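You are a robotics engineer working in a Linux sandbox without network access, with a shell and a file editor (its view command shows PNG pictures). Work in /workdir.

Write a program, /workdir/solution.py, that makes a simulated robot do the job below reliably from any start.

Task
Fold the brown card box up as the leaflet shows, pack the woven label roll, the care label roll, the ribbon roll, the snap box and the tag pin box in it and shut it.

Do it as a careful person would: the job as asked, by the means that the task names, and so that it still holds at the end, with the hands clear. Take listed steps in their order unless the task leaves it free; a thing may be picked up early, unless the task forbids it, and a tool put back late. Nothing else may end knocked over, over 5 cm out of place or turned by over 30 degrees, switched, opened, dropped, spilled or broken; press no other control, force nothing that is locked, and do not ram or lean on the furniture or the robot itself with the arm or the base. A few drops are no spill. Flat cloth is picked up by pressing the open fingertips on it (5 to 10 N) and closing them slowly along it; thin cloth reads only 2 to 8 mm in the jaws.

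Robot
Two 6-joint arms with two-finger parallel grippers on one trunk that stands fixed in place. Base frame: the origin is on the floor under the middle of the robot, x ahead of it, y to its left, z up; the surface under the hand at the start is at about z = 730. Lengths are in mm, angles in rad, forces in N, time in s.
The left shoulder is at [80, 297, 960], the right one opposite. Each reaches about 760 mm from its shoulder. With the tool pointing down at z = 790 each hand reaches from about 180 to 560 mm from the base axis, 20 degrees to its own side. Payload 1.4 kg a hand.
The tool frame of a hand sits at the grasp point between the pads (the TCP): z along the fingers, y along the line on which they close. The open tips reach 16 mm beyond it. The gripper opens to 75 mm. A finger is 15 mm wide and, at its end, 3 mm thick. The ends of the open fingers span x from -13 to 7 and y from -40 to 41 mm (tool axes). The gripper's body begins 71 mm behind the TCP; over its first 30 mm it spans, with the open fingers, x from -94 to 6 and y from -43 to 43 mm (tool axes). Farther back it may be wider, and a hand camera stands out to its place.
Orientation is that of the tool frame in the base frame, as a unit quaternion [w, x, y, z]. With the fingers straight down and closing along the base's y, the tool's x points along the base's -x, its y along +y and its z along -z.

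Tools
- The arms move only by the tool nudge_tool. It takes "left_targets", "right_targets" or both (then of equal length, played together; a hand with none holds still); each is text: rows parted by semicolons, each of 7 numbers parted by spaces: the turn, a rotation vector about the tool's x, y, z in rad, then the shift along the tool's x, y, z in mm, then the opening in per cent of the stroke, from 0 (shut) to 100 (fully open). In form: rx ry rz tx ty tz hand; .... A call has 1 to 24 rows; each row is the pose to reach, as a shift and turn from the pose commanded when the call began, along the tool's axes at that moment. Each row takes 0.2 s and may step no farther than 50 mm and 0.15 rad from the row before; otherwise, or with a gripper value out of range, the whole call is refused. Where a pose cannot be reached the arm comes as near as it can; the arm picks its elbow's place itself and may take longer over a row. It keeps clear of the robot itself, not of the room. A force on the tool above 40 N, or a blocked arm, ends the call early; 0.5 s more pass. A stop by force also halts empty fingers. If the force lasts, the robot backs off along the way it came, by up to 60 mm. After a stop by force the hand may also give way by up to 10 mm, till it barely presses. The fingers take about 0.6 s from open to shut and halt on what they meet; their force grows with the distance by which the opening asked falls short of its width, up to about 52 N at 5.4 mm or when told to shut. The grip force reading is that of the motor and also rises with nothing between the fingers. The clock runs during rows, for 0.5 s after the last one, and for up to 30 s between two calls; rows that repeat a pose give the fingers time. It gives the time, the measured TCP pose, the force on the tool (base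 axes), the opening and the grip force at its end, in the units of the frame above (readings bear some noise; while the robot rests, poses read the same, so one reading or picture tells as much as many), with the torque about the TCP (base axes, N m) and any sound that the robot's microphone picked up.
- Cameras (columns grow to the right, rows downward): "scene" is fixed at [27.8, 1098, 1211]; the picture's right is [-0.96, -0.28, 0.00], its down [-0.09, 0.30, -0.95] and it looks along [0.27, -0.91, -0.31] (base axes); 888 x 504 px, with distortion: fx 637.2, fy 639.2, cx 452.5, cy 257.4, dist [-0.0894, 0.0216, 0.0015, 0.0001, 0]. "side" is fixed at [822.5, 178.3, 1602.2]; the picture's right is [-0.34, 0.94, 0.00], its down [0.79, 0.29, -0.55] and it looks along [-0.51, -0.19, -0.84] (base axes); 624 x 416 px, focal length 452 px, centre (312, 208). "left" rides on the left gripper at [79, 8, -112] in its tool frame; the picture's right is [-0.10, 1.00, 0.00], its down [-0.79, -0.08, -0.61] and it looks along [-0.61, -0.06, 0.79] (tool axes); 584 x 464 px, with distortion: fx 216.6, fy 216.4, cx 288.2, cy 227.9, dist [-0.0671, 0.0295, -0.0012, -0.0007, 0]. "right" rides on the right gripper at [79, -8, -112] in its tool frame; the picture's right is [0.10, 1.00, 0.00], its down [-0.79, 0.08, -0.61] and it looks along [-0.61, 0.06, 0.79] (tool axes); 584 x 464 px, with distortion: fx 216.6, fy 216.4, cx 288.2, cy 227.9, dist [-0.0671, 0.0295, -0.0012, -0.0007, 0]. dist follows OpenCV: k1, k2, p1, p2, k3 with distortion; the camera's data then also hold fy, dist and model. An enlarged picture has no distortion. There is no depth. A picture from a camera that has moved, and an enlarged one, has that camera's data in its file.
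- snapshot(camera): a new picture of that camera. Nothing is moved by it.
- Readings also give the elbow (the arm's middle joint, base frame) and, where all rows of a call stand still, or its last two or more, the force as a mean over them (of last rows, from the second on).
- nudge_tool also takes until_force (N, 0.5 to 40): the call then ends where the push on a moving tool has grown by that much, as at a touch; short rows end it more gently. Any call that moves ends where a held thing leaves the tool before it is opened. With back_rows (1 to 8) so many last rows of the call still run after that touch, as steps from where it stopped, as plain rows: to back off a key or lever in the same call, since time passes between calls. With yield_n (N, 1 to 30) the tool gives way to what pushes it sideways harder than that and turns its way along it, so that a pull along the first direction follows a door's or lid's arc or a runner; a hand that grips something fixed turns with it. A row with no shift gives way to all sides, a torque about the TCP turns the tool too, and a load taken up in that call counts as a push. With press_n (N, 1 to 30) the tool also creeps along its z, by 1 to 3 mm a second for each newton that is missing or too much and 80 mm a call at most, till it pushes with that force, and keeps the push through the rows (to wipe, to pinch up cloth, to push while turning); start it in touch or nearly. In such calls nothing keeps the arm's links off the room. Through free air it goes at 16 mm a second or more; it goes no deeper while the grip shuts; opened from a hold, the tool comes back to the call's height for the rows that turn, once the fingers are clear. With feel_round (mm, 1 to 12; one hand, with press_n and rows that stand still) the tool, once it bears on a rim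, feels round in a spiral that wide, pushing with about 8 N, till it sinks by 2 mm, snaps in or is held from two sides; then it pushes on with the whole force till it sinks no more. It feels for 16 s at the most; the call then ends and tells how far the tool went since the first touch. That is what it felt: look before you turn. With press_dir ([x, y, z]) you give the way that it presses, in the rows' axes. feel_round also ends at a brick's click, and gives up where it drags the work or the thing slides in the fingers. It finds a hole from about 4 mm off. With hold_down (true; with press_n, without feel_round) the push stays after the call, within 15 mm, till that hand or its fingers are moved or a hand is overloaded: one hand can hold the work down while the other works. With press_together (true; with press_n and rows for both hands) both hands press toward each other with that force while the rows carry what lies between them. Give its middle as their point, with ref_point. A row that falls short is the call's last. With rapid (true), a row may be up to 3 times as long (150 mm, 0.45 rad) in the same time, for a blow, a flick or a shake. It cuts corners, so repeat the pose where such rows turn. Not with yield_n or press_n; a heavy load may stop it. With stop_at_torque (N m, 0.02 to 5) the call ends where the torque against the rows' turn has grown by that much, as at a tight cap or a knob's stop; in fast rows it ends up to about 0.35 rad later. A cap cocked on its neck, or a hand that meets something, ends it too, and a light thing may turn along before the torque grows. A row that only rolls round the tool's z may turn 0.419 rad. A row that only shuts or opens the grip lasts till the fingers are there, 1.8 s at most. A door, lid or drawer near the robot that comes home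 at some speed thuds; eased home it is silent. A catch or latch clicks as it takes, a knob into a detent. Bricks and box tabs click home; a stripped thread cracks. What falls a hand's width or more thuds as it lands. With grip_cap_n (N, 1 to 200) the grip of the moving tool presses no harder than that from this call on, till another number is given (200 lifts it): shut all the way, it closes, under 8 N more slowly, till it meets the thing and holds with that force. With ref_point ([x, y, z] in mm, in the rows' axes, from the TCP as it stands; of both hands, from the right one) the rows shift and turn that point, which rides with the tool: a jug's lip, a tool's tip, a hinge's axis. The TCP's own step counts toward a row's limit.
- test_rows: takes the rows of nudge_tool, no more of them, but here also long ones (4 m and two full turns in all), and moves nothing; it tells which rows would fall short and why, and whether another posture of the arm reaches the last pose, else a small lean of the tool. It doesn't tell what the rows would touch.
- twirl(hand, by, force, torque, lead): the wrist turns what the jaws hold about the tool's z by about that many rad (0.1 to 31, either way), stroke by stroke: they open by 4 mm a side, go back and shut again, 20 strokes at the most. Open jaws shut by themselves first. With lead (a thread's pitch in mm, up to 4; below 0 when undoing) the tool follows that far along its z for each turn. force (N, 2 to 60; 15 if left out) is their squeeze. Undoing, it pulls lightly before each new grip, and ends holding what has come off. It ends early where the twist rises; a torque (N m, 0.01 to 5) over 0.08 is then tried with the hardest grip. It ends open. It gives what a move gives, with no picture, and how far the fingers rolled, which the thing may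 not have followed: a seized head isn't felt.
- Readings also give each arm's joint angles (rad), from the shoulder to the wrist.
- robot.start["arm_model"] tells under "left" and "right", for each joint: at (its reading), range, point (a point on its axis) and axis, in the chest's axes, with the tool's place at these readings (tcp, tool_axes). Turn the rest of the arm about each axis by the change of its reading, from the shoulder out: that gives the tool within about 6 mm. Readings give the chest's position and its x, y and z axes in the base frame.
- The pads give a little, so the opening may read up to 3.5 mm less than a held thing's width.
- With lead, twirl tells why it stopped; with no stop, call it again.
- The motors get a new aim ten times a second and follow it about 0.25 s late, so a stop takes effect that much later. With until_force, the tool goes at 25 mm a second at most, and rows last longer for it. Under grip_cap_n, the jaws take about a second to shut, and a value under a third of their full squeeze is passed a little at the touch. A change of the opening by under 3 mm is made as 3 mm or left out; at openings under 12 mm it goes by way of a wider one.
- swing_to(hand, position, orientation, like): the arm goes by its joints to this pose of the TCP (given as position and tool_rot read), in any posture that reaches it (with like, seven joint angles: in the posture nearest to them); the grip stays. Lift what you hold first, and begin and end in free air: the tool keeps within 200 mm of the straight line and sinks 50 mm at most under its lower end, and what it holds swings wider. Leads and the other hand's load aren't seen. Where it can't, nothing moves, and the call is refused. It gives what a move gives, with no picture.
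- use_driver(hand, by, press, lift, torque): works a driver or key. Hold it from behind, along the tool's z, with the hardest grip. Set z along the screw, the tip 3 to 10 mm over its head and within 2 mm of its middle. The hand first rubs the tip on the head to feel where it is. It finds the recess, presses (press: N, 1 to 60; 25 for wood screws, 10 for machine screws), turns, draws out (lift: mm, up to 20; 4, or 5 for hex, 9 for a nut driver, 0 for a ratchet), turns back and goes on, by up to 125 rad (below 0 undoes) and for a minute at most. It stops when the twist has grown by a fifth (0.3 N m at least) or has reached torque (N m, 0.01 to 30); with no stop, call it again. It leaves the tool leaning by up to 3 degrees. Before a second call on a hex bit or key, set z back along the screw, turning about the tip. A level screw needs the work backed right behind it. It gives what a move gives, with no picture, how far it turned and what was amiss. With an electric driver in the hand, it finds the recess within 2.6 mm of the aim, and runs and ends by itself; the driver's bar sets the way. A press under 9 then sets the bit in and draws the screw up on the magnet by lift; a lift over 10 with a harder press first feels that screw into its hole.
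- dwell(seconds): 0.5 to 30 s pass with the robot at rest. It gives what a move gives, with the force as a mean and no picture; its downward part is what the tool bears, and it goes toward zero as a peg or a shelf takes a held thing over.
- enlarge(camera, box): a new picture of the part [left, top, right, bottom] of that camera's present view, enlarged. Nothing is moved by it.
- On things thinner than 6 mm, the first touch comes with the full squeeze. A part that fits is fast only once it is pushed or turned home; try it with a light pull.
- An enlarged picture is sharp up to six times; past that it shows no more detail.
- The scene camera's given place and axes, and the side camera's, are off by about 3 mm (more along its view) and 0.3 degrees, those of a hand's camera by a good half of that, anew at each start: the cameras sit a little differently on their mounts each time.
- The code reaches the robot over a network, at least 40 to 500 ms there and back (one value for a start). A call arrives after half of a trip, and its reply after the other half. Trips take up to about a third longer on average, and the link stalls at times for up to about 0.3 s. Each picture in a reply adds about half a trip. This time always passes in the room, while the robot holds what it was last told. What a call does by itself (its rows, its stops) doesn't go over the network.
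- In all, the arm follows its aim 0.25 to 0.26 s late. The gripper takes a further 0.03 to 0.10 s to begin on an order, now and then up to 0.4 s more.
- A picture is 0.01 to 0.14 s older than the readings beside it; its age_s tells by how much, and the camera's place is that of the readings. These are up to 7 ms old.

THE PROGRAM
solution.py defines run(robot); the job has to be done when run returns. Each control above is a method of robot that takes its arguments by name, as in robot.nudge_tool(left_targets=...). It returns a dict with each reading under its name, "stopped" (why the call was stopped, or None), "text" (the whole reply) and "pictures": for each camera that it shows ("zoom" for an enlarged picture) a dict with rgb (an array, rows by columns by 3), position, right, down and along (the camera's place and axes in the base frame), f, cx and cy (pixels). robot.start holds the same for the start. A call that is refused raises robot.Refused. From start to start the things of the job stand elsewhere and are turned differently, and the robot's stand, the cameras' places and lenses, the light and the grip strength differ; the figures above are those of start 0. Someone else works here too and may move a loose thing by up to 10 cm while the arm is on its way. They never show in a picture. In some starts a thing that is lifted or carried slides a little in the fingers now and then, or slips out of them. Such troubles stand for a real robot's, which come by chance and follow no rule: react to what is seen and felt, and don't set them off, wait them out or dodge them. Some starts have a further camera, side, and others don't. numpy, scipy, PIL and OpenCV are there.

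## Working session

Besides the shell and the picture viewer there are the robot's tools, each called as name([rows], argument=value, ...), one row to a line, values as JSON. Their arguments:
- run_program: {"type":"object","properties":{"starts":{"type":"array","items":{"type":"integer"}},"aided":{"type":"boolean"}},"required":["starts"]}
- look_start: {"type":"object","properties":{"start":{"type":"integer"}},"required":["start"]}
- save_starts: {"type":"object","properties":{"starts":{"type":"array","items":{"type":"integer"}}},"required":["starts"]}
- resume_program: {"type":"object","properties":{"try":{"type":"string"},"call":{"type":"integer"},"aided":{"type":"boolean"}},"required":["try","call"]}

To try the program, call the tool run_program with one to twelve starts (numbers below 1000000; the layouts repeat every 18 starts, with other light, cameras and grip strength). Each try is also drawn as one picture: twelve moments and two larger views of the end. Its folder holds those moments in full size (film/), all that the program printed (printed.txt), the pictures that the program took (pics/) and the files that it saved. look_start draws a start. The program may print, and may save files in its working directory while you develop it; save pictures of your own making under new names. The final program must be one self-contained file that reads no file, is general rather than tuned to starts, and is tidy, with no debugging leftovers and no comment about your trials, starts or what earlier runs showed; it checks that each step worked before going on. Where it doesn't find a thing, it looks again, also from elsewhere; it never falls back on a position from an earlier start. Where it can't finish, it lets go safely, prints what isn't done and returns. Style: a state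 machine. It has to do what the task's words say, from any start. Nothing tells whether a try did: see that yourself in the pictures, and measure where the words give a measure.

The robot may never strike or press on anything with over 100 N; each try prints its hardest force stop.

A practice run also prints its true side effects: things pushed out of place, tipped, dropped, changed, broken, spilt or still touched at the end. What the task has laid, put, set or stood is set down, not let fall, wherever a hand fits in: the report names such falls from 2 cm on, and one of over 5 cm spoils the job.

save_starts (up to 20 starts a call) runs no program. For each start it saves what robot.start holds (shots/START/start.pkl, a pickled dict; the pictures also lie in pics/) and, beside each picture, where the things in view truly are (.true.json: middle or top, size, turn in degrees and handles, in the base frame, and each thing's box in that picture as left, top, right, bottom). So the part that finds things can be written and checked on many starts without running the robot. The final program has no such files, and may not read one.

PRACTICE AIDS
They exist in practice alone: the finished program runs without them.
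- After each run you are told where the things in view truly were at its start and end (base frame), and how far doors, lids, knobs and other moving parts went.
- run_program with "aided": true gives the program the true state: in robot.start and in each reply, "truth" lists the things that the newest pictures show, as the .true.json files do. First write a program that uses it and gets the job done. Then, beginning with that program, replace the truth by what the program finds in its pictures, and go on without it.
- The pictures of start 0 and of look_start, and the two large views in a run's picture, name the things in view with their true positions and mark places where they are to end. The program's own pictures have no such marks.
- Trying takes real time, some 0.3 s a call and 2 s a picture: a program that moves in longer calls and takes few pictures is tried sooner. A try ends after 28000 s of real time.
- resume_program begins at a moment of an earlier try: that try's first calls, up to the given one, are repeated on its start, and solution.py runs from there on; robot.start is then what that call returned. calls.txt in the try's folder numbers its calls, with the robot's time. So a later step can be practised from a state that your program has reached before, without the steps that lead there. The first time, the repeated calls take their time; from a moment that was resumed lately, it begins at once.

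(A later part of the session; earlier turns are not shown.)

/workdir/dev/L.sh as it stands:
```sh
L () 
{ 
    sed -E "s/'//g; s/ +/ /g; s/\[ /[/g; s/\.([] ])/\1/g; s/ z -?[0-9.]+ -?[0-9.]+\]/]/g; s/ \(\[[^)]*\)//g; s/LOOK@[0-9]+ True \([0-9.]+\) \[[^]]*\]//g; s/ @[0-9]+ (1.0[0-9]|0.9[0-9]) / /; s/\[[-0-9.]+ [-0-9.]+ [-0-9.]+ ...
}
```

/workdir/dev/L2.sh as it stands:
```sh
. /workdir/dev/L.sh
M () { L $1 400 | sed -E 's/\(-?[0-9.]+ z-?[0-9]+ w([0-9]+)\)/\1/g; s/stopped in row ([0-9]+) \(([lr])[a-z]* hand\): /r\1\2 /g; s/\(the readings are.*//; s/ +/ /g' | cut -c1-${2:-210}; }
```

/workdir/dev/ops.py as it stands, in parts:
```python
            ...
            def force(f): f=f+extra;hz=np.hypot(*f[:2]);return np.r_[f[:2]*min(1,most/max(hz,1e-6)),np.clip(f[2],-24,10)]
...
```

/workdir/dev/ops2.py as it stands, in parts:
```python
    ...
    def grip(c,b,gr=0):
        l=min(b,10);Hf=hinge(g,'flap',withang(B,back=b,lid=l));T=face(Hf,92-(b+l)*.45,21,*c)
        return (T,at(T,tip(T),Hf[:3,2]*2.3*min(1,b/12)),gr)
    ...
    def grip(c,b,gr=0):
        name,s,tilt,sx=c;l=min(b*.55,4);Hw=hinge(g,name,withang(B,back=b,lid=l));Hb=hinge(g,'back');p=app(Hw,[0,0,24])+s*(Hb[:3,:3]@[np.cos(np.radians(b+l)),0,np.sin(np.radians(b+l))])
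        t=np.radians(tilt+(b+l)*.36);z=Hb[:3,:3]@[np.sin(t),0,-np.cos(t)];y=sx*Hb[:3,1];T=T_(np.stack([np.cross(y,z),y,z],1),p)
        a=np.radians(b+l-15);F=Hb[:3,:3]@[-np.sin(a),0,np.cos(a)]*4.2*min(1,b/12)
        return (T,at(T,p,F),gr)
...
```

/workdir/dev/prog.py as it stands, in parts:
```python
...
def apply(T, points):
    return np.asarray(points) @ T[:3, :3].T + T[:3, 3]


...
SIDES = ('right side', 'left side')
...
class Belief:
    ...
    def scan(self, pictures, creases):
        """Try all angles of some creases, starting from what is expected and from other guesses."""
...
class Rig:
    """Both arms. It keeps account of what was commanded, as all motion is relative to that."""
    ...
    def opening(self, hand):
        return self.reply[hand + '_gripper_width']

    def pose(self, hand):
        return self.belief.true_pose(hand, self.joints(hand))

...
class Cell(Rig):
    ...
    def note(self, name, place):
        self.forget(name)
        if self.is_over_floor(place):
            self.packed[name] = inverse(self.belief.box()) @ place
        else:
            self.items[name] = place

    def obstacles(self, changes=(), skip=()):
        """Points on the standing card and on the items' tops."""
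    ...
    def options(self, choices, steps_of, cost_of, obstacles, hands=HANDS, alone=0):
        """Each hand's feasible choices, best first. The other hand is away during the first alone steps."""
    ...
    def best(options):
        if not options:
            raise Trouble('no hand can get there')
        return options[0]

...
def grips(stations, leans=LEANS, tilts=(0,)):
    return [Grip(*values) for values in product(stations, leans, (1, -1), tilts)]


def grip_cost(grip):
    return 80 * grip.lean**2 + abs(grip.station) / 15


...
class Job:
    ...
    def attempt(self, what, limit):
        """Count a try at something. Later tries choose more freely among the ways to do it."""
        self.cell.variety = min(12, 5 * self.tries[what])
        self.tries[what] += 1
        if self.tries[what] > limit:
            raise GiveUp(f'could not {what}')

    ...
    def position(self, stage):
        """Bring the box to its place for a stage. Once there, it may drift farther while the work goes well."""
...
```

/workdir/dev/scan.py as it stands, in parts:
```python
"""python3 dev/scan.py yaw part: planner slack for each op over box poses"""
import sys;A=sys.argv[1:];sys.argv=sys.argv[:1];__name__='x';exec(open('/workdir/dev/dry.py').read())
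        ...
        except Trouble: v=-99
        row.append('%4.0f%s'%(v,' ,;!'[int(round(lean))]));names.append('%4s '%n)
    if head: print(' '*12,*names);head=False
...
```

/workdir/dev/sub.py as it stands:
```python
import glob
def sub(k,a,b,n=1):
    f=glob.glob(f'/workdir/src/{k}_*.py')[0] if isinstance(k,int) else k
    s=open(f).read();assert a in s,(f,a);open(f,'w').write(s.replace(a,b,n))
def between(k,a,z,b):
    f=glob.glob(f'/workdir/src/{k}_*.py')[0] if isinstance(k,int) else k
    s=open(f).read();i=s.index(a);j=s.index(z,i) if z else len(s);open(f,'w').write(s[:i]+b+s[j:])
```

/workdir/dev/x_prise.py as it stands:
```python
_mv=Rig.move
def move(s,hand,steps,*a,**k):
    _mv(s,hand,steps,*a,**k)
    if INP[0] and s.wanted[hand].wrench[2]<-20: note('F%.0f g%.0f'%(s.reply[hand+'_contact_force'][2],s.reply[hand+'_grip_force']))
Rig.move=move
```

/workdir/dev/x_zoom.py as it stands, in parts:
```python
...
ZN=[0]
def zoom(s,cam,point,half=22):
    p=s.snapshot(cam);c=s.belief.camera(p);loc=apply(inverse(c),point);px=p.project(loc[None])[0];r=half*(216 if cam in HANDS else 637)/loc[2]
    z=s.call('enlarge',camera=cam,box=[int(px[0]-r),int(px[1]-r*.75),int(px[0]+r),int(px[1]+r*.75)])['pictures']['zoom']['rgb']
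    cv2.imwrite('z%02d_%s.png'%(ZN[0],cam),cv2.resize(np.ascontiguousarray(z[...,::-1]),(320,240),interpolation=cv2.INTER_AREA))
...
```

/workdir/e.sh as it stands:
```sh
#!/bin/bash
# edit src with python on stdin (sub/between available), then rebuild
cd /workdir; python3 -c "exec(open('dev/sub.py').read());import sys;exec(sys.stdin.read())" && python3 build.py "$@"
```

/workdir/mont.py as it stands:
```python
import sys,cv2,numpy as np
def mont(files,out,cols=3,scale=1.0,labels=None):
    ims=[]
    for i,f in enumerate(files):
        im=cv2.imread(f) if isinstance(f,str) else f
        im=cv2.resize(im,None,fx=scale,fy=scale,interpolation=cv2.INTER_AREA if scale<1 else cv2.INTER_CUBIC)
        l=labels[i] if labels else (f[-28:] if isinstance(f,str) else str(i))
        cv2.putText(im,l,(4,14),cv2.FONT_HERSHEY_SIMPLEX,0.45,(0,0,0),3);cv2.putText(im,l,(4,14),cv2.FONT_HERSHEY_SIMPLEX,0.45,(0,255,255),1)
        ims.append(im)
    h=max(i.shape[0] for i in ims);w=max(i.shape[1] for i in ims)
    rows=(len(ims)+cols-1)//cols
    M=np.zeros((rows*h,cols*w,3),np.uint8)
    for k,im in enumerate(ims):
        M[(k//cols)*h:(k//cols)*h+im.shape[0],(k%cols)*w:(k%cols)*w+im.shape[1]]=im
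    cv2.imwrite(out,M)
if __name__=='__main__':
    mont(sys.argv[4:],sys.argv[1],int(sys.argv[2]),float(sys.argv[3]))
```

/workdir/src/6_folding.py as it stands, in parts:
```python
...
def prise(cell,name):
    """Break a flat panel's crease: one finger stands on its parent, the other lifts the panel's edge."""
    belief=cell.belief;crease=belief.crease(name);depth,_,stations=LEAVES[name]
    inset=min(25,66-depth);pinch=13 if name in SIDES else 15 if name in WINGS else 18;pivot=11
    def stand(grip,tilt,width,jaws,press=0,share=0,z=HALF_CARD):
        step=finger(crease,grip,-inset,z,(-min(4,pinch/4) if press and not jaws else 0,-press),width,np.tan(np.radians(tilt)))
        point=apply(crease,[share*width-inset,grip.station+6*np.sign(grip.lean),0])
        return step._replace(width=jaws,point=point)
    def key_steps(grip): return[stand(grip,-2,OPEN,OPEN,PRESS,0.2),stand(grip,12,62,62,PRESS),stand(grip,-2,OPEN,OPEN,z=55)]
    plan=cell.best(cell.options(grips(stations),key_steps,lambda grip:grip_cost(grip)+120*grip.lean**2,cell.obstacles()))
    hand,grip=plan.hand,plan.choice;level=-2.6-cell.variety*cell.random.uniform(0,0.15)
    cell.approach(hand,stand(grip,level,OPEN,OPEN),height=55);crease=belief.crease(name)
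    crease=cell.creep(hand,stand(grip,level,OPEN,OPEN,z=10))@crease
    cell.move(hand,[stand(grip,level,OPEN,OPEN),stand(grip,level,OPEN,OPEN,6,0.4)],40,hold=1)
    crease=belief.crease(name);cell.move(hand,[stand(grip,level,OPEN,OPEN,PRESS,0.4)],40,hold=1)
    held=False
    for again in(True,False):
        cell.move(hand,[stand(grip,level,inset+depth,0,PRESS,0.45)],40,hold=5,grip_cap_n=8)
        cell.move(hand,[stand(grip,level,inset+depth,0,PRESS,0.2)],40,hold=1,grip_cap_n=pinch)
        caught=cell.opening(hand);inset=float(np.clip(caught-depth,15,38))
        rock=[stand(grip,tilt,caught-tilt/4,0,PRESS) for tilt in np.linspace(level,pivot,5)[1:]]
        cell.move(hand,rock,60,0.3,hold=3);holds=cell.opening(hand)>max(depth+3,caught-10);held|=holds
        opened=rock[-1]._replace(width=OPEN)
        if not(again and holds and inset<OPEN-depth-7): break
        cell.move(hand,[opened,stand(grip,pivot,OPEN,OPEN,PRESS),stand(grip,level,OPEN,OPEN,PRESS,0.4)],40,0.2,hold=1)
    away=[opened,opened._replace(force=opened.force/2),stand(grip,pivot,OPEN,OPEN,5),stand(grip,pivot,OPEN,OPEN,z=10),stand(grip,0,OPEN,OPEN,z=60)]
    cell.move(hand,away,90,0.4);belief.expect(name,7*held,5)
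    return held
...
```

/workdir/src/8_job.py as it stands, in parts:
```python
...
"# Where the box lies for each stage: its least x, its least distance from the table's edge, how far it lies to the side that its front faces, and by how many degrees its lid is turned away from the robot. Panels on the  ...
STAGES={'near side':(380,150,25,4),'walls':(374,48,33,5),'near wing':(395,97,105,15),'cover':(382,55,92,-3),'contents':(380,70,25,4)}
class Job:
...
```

resume_program(try="079_start1", call=90, aided=true)

```text
start 1: the program ran to its end; ended at 182 s after 15 calls; force stops 0; side effects: none; picture: runs/083_start1/film.png
truly, at the start (base frame, mm): brown card box middle [360.0, 204.0, 731.0], turned 172.0 degrees; woven label roll middle [483.0, -118.0, 739.0], turned -84.0 degrees; brown card box inside top [359.0, 202.0, 733.0], turned 172.0 degrees; care label roll middle [565.0, -11.0, 740.0], turned 88.0 degrees; ribbon roll middle [514.0, 71.0, 738.0], turned -3.0 degrees; snap box middle [567.0, 251.0, 740.0], turned -143.0 degrees; tag pin box middle [640.0, 373.0, 740.0], turned 1.0 degrees; brown card box lid flap middle [323.0, -46.0, 731.0], turned to 0.0 degrees (shut 90.0, open 0.0); brown card box right lid wing middle [226.0, 46.0, 731.0], turned to 0.0 degrees (shut 90.0, open 0.0); brown card box lid middle [334.0, 32.0, 731.0], turned to -0.0 degrees (shut 90.0, open 0.0); brown card box right front ear middle [255.0, 312.0, 731.0], turned to -0.0 degrees (shut 90.0, open 0.0); brown card box right side middle [242.0, 221.0, 731.0], turned to 0.0 degrees (shut 90.0, open 0.0); brown card box front wall middle [373.0, 292.0, 731.0], turned to -0.0 degrees (shut 90.0, open 0.0); brown card box wall top middle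 [377.0, 318.0, 731.0], turned to -0.0 degrees (shut 90.0, open 0.0); brown card box inner wall middle [380.0, 343.0, 731.0], turned to 0.0 degrees (shut 90.0, open 0.0); brown card box right back ear middle [229.0, 133.0, 731.0], turned to 0.0 degrees (shut 90.0, open 0.0)
truly, at the end (base frame, mm): brown card box middle [377.0, 47.0, 731.0], turned -177.0 degrees; woven label roll middle [503.0, -292.0, 739.0], turned -115.0 degrees; brown card box inside top [377.0, 45.0, 733.0], turned -177.0 degrees; care label roll middle [565.0, -11.0, 740.0], turned 88.0 degrees; ribbon roll middle [571.0, 156.0, 738.0], turned -2.0 degrees; snap box middle [567.0, 251.0, 740.0], turned -143.0 degrees; tag pin box middle [640.0, 373.0, 740.0], turned 1.0 degrees; brown card box wall top middle [370.0, 161.0, 732.0], turned to 0.8 degrees (shut 90.0, open 0.0); brown card box inner wall middle [368.0, 187.0, 732.0], turned to 0.4 degrees (shut 90.0, open 0.0); brown card box front wall middle [371.0, 136.0, 732.0], turned to 0.2 degrees (shut 90.0, open 0.0); brown card box back wall middle [382.0, -43.0, 732.0], turned to 0.1 degrees (shut 90.0, open 0.0); brown card box lid middle [387.0, -126.0, 732.0], turned to -0.1 degrees (shut 90.0, open 0.0); brown card box right lid wing middle [279.0, -136.0, 732.0], turned to 0.3 degrees (shut 90.0, open 0.0); brown card box right back ear middle [263.0, -49.0, 732.0], turned to 0.3 degrees (shut 90.0, open 0.0); brown card box left front ear middle [490.0, 145.0, 732.0], turned to 0.0 degrees (shut 90.0, open 0.0); brown card box lid flap middle [392.0, -206.0, 732.0], turned to 0.3 degrees (shut 90.0, open 0.0)
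truly, parts that move: brown card box lid flap turns from 90 (shut) to 0 (open) degrees: 0 at the start, 0 to 0.3 on the way, 0.3 at the end; brown card box right lid wing turns from 90 (shut) to 0 (open) degrees: 0 at the start, 0 to 0.3 on the way, 0.3 at the end; brown card box lid turns from 90 (shut) to 0 (open) degrees: -0 at the start, -0.1 to -0 on the way, -0.1 at the end; brown card box right front ear turns from 90 (shut) to 0 (open) degrees: -0 at the start, -0 to 0.1 on the way, 0.1 at the end; brown card box right side turns from 90 (shut) to 0 (open) degrees: 0 at the start, 0 to 0.5 on the way, 0.1 at the end; brown card box front wall turns from 90 (shut) to 0 (open) degrees: -0 at the start, -0 to 0.3 on the way, 0.2 at the end; brown card box wall top turns from 90 (shut) to 0 (open) degrees: -0 at the start, -0 to 0.8 on the way, 0.8 at the end; brown card box inner wall turns from 90 (shut) to 0 (open) degrees: 0 at the start, 0 to 0.4 on the way, 0.4 at the end
```

```bash
cd /workdir; . dev/L2.sh; L $(ls -d runs/*|tail -1) 430
```

```text
[90]> prise right side L s17 (0,-0.15,-1,0) (-0.3 z4 w75) (0.3 z2 w74) F25 g0 (1.1 z1 w67) F23 g6 (1.3 z1 w60) F23 g13 (-1.5 z-2 w32) F20 g0 = False  373,44,183 rs=2 rfe=-0 rbe=1/0
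[105]stopped at 105
```

```bash
cd /workdir; cat dev/x_zoom.py; python3 build.py dev calls=91 resume=/workdir/runs/079_start1/s0090.pkl extra=x_zoom.py
```

```text
# zoom on the worker's point of contact after each low row
ZN=[0]
def zoom(s,cam,point,half=22):
    p=s.snapshot(cam);c=s.belief.camera(p);loc=apply(inverse(c),point);px=p.project(loc[None])[0];r=half*(216 if cam in HANDS else 637)/loc[2]
    z=s.call('enlarge',camera=cam,box=[int(px[0]-r),int(px[1]-r*.75),int(px[0]+r),int(px[1]+r*.75)])['pictures']['zoom']['rgb']
    cv2.imwrite('z%02d_%s.png'%(ZN[0],cam),cv2.resize(np.ascontiguousarray(z[...,::-1]),(320,240),interpolation=cv2.INTER_AREA))
_br=Cell.braced
def braced(s,hand,steps,hold_down,*a,**k):
    if len(steps)!=6: raise Stop
    for st in steps[:4]:
        for row in s.line(hand,[st],15):
            T=s.belief.true_pose(hand,row.q);one=Step(T,row.width,row.wrench[:3],apply(T@inverse(st.pose),st.point))
            _br(s,hand,[one],hold_down,*a,**k);pt=s.reached(hand,st);zoom(s,hand,pt);zoom(s,'scene',pt,30)
            print(ZN[0],apply(inverse(s.belief.crease('right side')),pt),row.wrench[:3],s.reply[hand+'_contact_force'],TRUTH['right side'][1]);ZN[0]+=1
    raise Stop
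Cell.braced=braced
3321 lines; long: [1066, 1194, 2627, 2918]
```

```bash
cd /workdir; sed -n 1,5p dev/x_zoom.py > dev/x_prise.py; cat >> dev/x_prise.py <<'EOF'
_mv=Rig.move
def move(s,hand,steps,*a,**k):
    if not(INP[0] and steps[-1].force is not None and steps[-1].force[2]<-20): return _mv(s,hand,steps,*a,**k)
    for st in (steps if len(steps)==4 else [None]):
        _mv(s,hand,[st] if st else steps,*a,**k);T=s.pose(hand);w=s.opening(hand)
        for side in(1,-1): zoom(s,hand,apply(T,[0,side*w/2,14]),14);ZN[0]+=1
        note('g%.0f'%s.reply[hand+'_grip_force'],[v[1] for k,v in TRUTH.items() if k=='right side'])
Rig.move=move
EOF
python3 build.py dev calls=91 resume=/workdir/runs/079_start1/s0090.pkl extra=x_prise.py
```

```text
3321 lines; long: [1066, 1194, 2627, 2918]
```

resume_program(try="079_start1", call=90, aided=true)

```text
start 1: the program ran to its end; ended at 202 s after 46 calls; force stops 0; side effects: none; picture: runs/084_start1/film.png
truly, at the start (base frame, mm): brown card box middle [360.0, 204.0, 731.0], turned 172.0 degrees; woven label roll middle [483.0, -118.0, 739.0], turned -84.0 degrees; brown card box inside top [359.0, 202.0, 733.0], turned 172.0 degrees; care label roll middle [565.0, -11.0, 740.0], turned 88.0 degrees; ribbon roll middle [514.0, 71.0, 738.0], turned -3.0 degrees; snap box middle [567.0, 251.0, 740.0], turned -143.0 degrees; tag pin box middle [640.0, 373.0, 740.0], turned 1.0 degrees; brown card box lid flap middle [323.0, -46.0, 731.0], turned to 0.0 degrees (shut 90.0, open 0.0); brown card box right lid wing middle [226.0, 46.0, 731.0], turned to 0.0 degrees (shut 90.0, open 0.0); brown card box lid middle [334.0, 32.0, 731.0], turned to -0.0 degrees (shut 90.0, open 0.0); brown card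 box right front ear middle [255.0, 312.0, 731.0], turned to -0.0 degrees (shut 90.0, open 0.0); brown card box right side middle [242.0, 221.0, 731.0], turned to 0.0 degrees (shut 90.0, open 0.0); brown card box front wall middle [373.0, 292.0, 731.0], turned to -0.0 degrees (shut 90.0, open 0.0); brown card box wall top middle [377.0, 318.0, 731.0], turned to -0.0 degrees (shut 90.0, open 0.0); brown card box inner wall middle [380.0, 343.0, 731.0], turned to 0.0 degrees (shut 90.0, open 0.0); brown card box right back ear middle [229.0, 133.0, 731.0], turned to 0.0 degrees (shut 90.0, open 0.0)
truly, at the end (base frame, mm): brown card box middle [375.0, 46.0, 731.0], turned -176.0 degrees; woven label roll middle [503.0, -292.0, 739.0], turned -115.0 degrees; brown card box inside top [375.0, 44.0, 733.0], turned -176.0 degrees; care label roll middle [565.0, -11.0, 740.0], turned 88.0 degrees; ribbon roll middle [571.0, 156.0, 738.0], turned -2.0 degrees; snap box middle [567.0, 251.0, 740.0], turned -143.0 degrees; tag pin box middle [640.0, 373.0, 740.0], turned 1.0 degrees; brown card box wall top middle [368.0, 161.0, 732.0], turned to 0.7 degrees (shut 90.0, open 0.0); brown card box inner wall middle [366.0, 186.0, 732.0], turned to 0.4 degrees (shut 90.0, open 0.0); brown card box front wall middle [370.0, 135.0, 732.0], turned to 0.2 degrees (shut 90.0, open 0.0); brown card box back wall middle [381.0, -43.0, 732.0], turned to 0.1 degrees (shut 90.0, open 0.0); brown card box lid middle [386.0, -127.0, 732.0], turned to -0.1 degrees (shut 90.0, open 0.0); brown card box right lid wing middle [278.0, -137.0, 732.0], turned to 0.3 degrees (shut 90.0, open 0.0); brown card box right back ear middle [262.0, -50.0, 732.0], turned to 0.4 degrees (shut 90.0,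 open 0.0); brown card box left front ear middle [488.0, 145.0, 732.0], turned to 0.0 degrees (shut 90.0, open 0.0); brown card box right front ear middle [251.0, 130.0, 732.0], turned to 0.2 degrees (shut 90.0, open 0.0)
truly, parts that move: brown card box lid flap turns from 90 (shut) to 0 (open) degrees: 0 at the start, 0 to 0.3 on the way, 0.3 at the end; brown card box right lid wing turns from 90 (shut) to 0 (open) degrees: 0 at the start, 0 to 0.3 on the way, 0.3 at the end; brown card box lid turns from 90 (shut) to 0 (open) degrees: -0 at the start, -0.1 to -0 on the way, -0.1 at the end; brown card box right front ear turns from 90 (shut) to 0 (open) degrees: -0 at the start, -0 to 0.2 on the way, 0.2 at the end; brown card box right side turns from 90 (shut) to 0 (open) degrees: 0 at the start, 0 to 11.9 on the way, 0.2 at the end; brown card box front wall turns from 90 (shut) to 0 (open) degrees: -0 at the start, -0 to 0.3 on the way, 0.2 at the end; brown card box wall top turns from 90 (shut) to 0 (open) degrees: -0 at the start, -0 to 0.8 on the way, 0.7 at the end; brown card box inner wall turns from 90 (shut) to 0 (open) degrees: 0 at the start, 0 to 0.4 on the way, 0.4 at the end
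```

```bash
cd /workdir; . dev/L2.sh; R=$(ls -d runs/*|tail -1); L $R 430; python3 - <<EOF
import cv2,glob,numpy as np
F=sorted(glob.glob('$R/z*.png'))[:12];I=[cv2.resize(cv2.imread(f),(240,180)) for f in F]
cv2.imwrite('v/m.png',np.vstack([np.hstack(I[0::2]),np.hstack(I[1::2])]))
EOF
```

```text
[90]> prise right side L s17 (0,-0.15,-1,0) (-0.1 z4 w74) (0.5 z2 w74) g0 (0.3) (1.0 z1 w67) g6 (0.3) (1.2 z1 w62) g10 (0.2) (0.0 z0 w62) g10 (3) (0.0 z0 w62) g9 (8.1) (0.2 z0 w61) g12 (11.9) (-1.1 z-2 w40) g0 (0.1) = False  372,43,183 rs=1 rfe=0/0 rbe=1/0
[136]stopped at 136Traceback (most recent call last):
  File "<stdin>", line 3, in <module>
    return _nx.concatenate(arrs, 1, dtype=dtype, casting=casting)
           ~~~~~~~~~~~~~~~^^^^^^^^^^^^^^^^^^^^^^^^^^^^^^^^^^^^^^^
ValueError: need at least one array to concatenate
```

View /workdir/v/m.png

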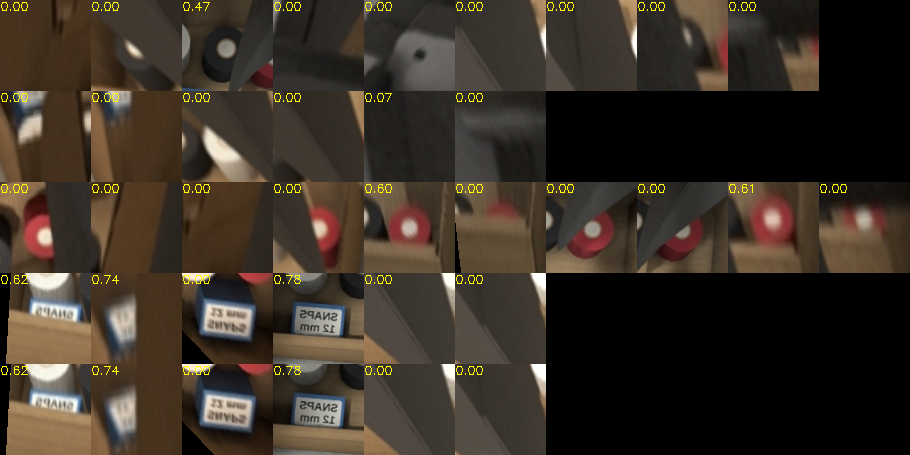

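```bash
cd /workdir; ./e.sh dev <<'EOF'
sub(6,"    plan=cell.best(cell.options(grips(stations),key_steps,lambda grip:grip_cost(grip)+120*grip.lean**2,cell.obstacles()))\n","""    choices=grips(stations+(-48,48)*(name in SIDES),(-0.25,-0.15,-0.07,0,0.07,0.15,0.25))
    plan=cell.best(cell.options(choices,key_steps,lambda grip:abs(grip.station)/15+90*abs(grip.lean),cell.obstacles()))
""")
sub(8,"'near side':(380,150,25,4)","'near side':(400,150,25,4)")
sub(8,"'walls':(374,48,33,5)","'walls':(372,48,30,5)")
sub('dev/scan.py',"row.append('%4.0f%s'%(v,' ,;!'[int(round(lean))]))","row.append('%4.0f%s'%(v,' .,,;;;!'[int(round(2*lean))]))")
sub(6,"hold=5,grip_cap_n=8)","hold=4,grip_cap_n=9)")
sub(6,"cell.move(hand,rock,60,0.3,hold=3)","cell.move(hand,rock,60,0.4,hold=2)")
EOF
python3 dev/scan.py "[(x,y,w) for x in (388,400,415) for y in (5,45) for w in (179,189)]" rSp,rSb > /tmp/s1.txt & python3 dev/scan.py "[(x,y,w) for x in (360,372,385) for y in (10,50) for w in (180,190)]" lSp,lSb > /tmp/s2.txt; wait; paste /tmp/s1.txt /tmp/s2.txt; python3 mont.py v/m.png 2 0.8 $(ls runs/079_start3/film/* | sed -n '10p;12p') >/dev/null; ls runs/079_start3/pics | sed -n '60,70p' | tr '\n' ' '
```

```text
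3322 lines; long: [1066, 1194, 2628, 2919]
              rSp   rSb 	              lSp   lSb 
 388   5 179   16    22,	 360  10 180   25.   11,
 388   5 189   25    17,	 360  10 190   25    13,
 388  45 179   17    16,	 360  50 180   25     9,
 388  45 189   25    22,	 360  50 190   25     7 
 400   5 179   25    16,	 372  10 180   25,   11,
 400   5 189   25    14 	 372  10 190   20    13,
 400  45 179   25    15 	 372  50 180   25     9,
 400  45 189   25     9,	 372  50 190   24    12 
 415   5 179   25    17,	 385  10 180   16,    5;
 415   5 189   25    21,	 385  10 190   20.   13,
 415  45 179   25    18,	 385  50 180   17    13,
 415  45 189   25    12,	 385  50 190   25    12,
114_left.png 116_right.json 116_right.png 123_left.json 123_left.png 124_right.json 124_right.png 127_left.json 127_left.png 143_left.json 143_left.png 
```

View /workdir/v/m.png

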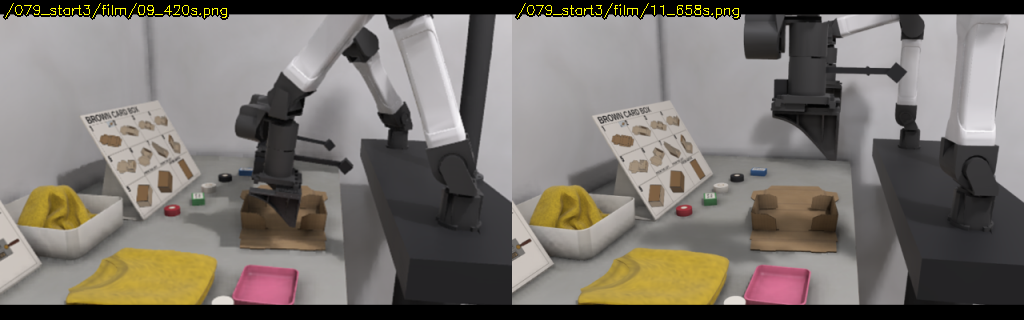

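```bash
cd /workdir; ./e.sh dev calls=309 resume=/workdir/runs/079_start8/s0308.pkl trace=front,top,inner low=110 cam=side split=4 <<'EOF'
sub(8,"'walls':(372,48,30,5),","'walls':(372,48,42,5),'front':(374,55,12,4),")
sub(8,"self.attempt('lock the front wall',5);self.position('walls');","self.attempt('lock the front wall',8);self.position('front');")
sub(6,"workers=cell.options(grips((-15,0,15)),key_steps,grip_cost,obstacles)","workers=cell.options(grips((-15,0,15)),key_steps,lambda grip:abs(grip.station)/5+120*abs(grip.lean),obstacles)")
EOF
grep -n "^PANELS" -A16 src/1_base.py | cut -c1-220
```

```text
3325 lines; long: [1066, 1194, 2630, 2922]
124:PANELS={
125- 'floor':Panel(None,None,None,symmetric([(96.5,-66.5),(96.5,66.5)])),
126- 'right side':Panel('floor',(96.5,0),(0,-1),SIDE),'left side':Panel('floor',(-96.5,0),(0,1),mirrored(SIDE)),
127- 'right front ear':Panel('right side',(0,-63.3),(-1,0),FRONT_EAR),'left front ear':Panel('left side',(0,-63.3),(-1,0),mirrored(FRONT_EAR)),
128- 'right back ear':Panel('right side',(0,63.3),(1,0),BACK_EAR),'left back ear':Panel('left side',(0,63.3),(1,0),mirrored(BACK_EAR)),
129- 'front':Panel('floor',(0,-66.5),(-1,0),symmetric([(98,-111.5),(98,-72),(96.5,-66.5)])),
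130- 'top':Panel('front',(0,-111.5),(-1,0),symmetric([(93.5,-118.2),(93.5,-111.5)])),
131- 'inner':Panel('top',(0,-118.2),(-1,0),symmetric(INNER_HALF)),
132- 'back':Panel('floor',(0,66.5),(1,0),symmetric([(96.5,66.5),(96.5,111.6)])),
133- 'lid':Panel('back',(0,111.6),(1,0),symmetric([(92.5,111.6),(92.5,234.6)])),
134- 'right wing':Panel('lid',(92.5,0),(0,-1),WING),'left wing':Panel('lid',(-92.5,0),(0,1),mirrored(WING)),
135- 'flap':Panel('lid',(0,234.6),(1,0),symmetric([(87,234.6),(75.5,271.3)])),
136-}
137-NAMES=list(PANELS)
138-CREASES=NAMES[1:]
139-SIDES=('right side','left side')
140-EARS=('right front ear','left front ear','right back ear','left back ear')
```

resume_program(try="079_start8", call=308, aided=true)

```text
start 8: the program ran to its end; ended at 688 s after 46 calls; force stops 1, the hardest at 40 N; side effects: none; picture: runs/085_start8/film.png
truly, at the start (base frame, mm): brown card box middle [393.0, 201.0, 731.0], turned 152.0 degrees; woven label roll middle [548.0, -100.0, 739.0], turned -9.0 degrees; brown card box inside top [392.0, 200.0, 733.0], turned 152.0 degrees; care label roll middle [549.0, 33.0, 740.0], turned 64.0 degrees; ribbon roll middle [640.0, 119.0, 738.0], turned -74.0 degrees; snap box middle [622.0, 363.0, 740.0], turned -149.0 degrees; tag pin box middle [557.0, 140.0, 740.0], turned 65.0 degrees; brown card box right front ear middle [330.0, 337.0, 731.0], turned to -0.0 degrees (shut 90.0, open 0.0); brown card box front wall middle [434.0, 280.0, 731.0], turned to -0.0 degrees (shut 90.0, open 0.0); brown card box wall top middle [446.0, 303.0, 731.0], turned to -0.0 degrees (shut 90.0, open 0.0); brown card box inner wall middle [458.0, 326.0, 731.0], turned to 0.0 degrees (shut 90.0, open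 0.0); brown card box right side middle [287.0, 256.0, 731.0], turned to 0.0 degrees (shut 90.0, open 0.0); brown card box lid flap middle [276.0, -23.0, 731.0], turned to 0.0 degrees (shut 90.0, open 0.0); small square tray middle [320.0, 510.0, 741.0], turned -90.0 degrees; brown card box right back ear middle [246.0, 177.0, 731.0], turned to 0.0 degrees (shut 90.0, open 0.0); brown card box left front ear middle [541.0, 227.0, 731.0], turned to -0.0 degrees (shut 90.0, open 0.0)
truly, at the end (base frame, mm): brown card box middle [375.0, 21.0, 731.0], turned -172.0 degrees; woven label roll middle [544.0, -283.0, 739.0], turned -9.0 degrees; brown card box inside top [375.0, 19.0, 733.0], turned -172.0 degrees; care label roll middle [576.0, -200.0, 740.0], turned 34.0 degrees; ribbon roll middle [640.0, 119.0, 738.0], turned -74.0 degrees; snap box middle [622.0, 363.0, 740.0], turned -149.0 degrees; tag pin box middle [608.0, 275.0, 740.0], turned 90.0 degrees; brown card box inner wall middle [364.0, 100.0, 793.0], turned to 11.7 degrees (shut 90.0, open 0.0); brown card box right back ear middle [312.0, -51.0, 754.0], turned to 90.5 degrees (shut 90.0, open 0.0); brown card box wall top middle [362.0, 112.0, 771.0], turned to 55.7 degrees (shut 90.0, open 0.0); brown card box left back ear middle [456.0, -33.0, 756.0], turned to 87.8 degrees (shut 90.0, open 0.0); brown card box back wall middle [386.0, -68.0, 732.0], turned to 0.1 degrees (shut 90.0, open 0.0); brown card box right side middle [279.0, 8.0, 754.0], turned to 89.2 degrees (shut 90.0, open 0.0); brown card box front wall middle [364.0, 100.0, 750.0], turned to 53.3 degrees (shut 90.0, open 0.0); brown card box left side middle [472.0, 34.0, 754.0], turned to 84.2 degrees (shut 90.0, open 0.0);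 brown card box left front ear middle [436.0, 96.0, 757.0], turned to 83.1 degrees (shut 90.0, open 0.0)
truly, parts that move: brown card box right front ear turns from 90 (shut) to 0 (open) degrees: -0 at the start, -78.9 to 123.8 on the way, 86.8 at the end; brown card box front wall turns from 90 (shut) to 0 (open) degrees: -0 at the start, -0.3 to 96.5 on the way, 53.3 at the end; brown card box wall top turns from 90 (shut) to 0 (open) degrees: -0 at the start, -0.1 to 95 on the way, 55.7 at the end; brown card box inner wall turns from 90 (shut) to 0 (open) degrees: 0 at the start, 0 to 27.9 on the way, 11.7 at the end; brown card box right side turns from 90 (shut) to 0 (open) degrees: 0 at the start, 0 to 161.5 on the way, 89.2 at the end; brown card box lid flap turns from 90 (shut) to 0 (open) degrees: 0 at the start, 0 to 0.3 on the way, 0.3 at the end; brown card box right back ear turns from 90 (shut) to 0 (open) degrees: 0 at the start, -78.9 to 164.6 on the way, 90.5 at the end; brown card box left front ear turns from 90 (shut) to 0 (open) degrees: -0 at the start, -26.6 to 136.7 on the way, 83.1 at the end
```

```bash
cd /workdir; R=$(ls -d runs/*|tail -1); cut -c1-150 $R/printed.txt | grep -v "^ *$"
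```

```text
[308]
> roll_front L s25 (-15,0,1,0) R s20 ([378 -26 747 z 0.2 0.5],6.65) gap36
   309 front=44 top=10 inner=1 | r 6,40,63 want 0,38,66 w0 F0,0,0 m-3,-3,-2
   313 front=43 top=10 inner=1 | l -15,-169,60 want -15,-169,61 w50 F0,0,0 m-0,-0,0
   315 front=94 top=20 inner=8 | l -16,-69,76 want -15,-77,75 w49 F0,4,-2 m4,-5,2
   317 front=96 top=52 inner=20 | l -16,-48,55 want -15,-52,40 w50 F0,-1,-8 m2,-3,14
   319 front=95 top=56 inner=24 | l -15,-45,50 want -15,-52,30 w42 F0,-2,-8 m1,-1,17
   321 front=92 top=62 inner=28 | l -16,-42,46 want -15,-53,25 w32 F0,0,-7 m2,-2,16
   323 front=90 top=77 inner=16 | l -18,-45,44 want -15,-56,22 w25 F0,0,-7 m-1,3,19
   325 front=89 top=89 inner=14 | l -18,-47,42 want -15,-58,20 w22 F0,0,-7 m0,2,19
   327 front=89 top=89 inner=14 | l -18,-50,42 want -15,-60,18 w18 F0,0,-7 m1,4,21
   329 front=89 top=90 inner=13 | l -18,-51,42 want -15,-62,17 w15 F0,0,-7 m0,3,19
   331 front=88 top=90 inner=13 | l -18,-53,42 want -15,-63,15 w12 F0,0,-7 m-1,4,18
   333 front=86 top=94 inner=13 | l -18,-56,42 want -15,-65,14 w9 F0,0,-7 m-0,3,19
   335 front=86 top=94 inner=13 | l -18,-58,42 want -15,-66,14 w7 F0,0,-7 m1,3,17
   337 front=86 top=94 inner=13 | l -17,-57,41 want -15,-64,14 w7 F0,0,-15 m1,-1,25
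   339 front=86 top=95 inner=13 | l -17,-57,41 want -15,-64,14 w7 F0,0,-15 m2,-1,25
   341 front=86 top=95 inner=13 | l -17,-57,41 want -15,-64,14 w7 F0,0,-18 m2,-2,29
   343 front=86 top=95 inner=13 | l -16,-57,39 want -15,-64,14 w7 F0,0,-20 m2,-1,30
   345 front=86 top=95 inner=14 | l -16,-55,42 want -15,-64,14 w7 F0,0,0 m1,-1,12
   347 front=53 top=56 inner=12 | l -17,-61,76 want -15,-64,75 w30 F0,0,0 m1,0,-2
   349 front=53 top=56 inner=12 | r -2,36,70 want 0,38,66 w0 F0,0,0 m-0,1,-1
= False
  @354  0.91 375,18,188  lfe=77/83 front=52/53 top=25/56 inner=50/12
[354]
stopped at 354
```

```bash
cd /workdir && ls && wc -l src/*
```

```text
build.py
dev
e.sh
mont.py
pics
runs
shots
solution.py
src
start0
v
   216 src/1_base.py
   248 src/2_pictures.py
    59 src/3_finding.py
   124 src/4_rig.py
   258 src/5_cell.py
   416 src/6_folding.py
   164 src/7_packing.py
   179 src/8_job.py
  1664 total
```

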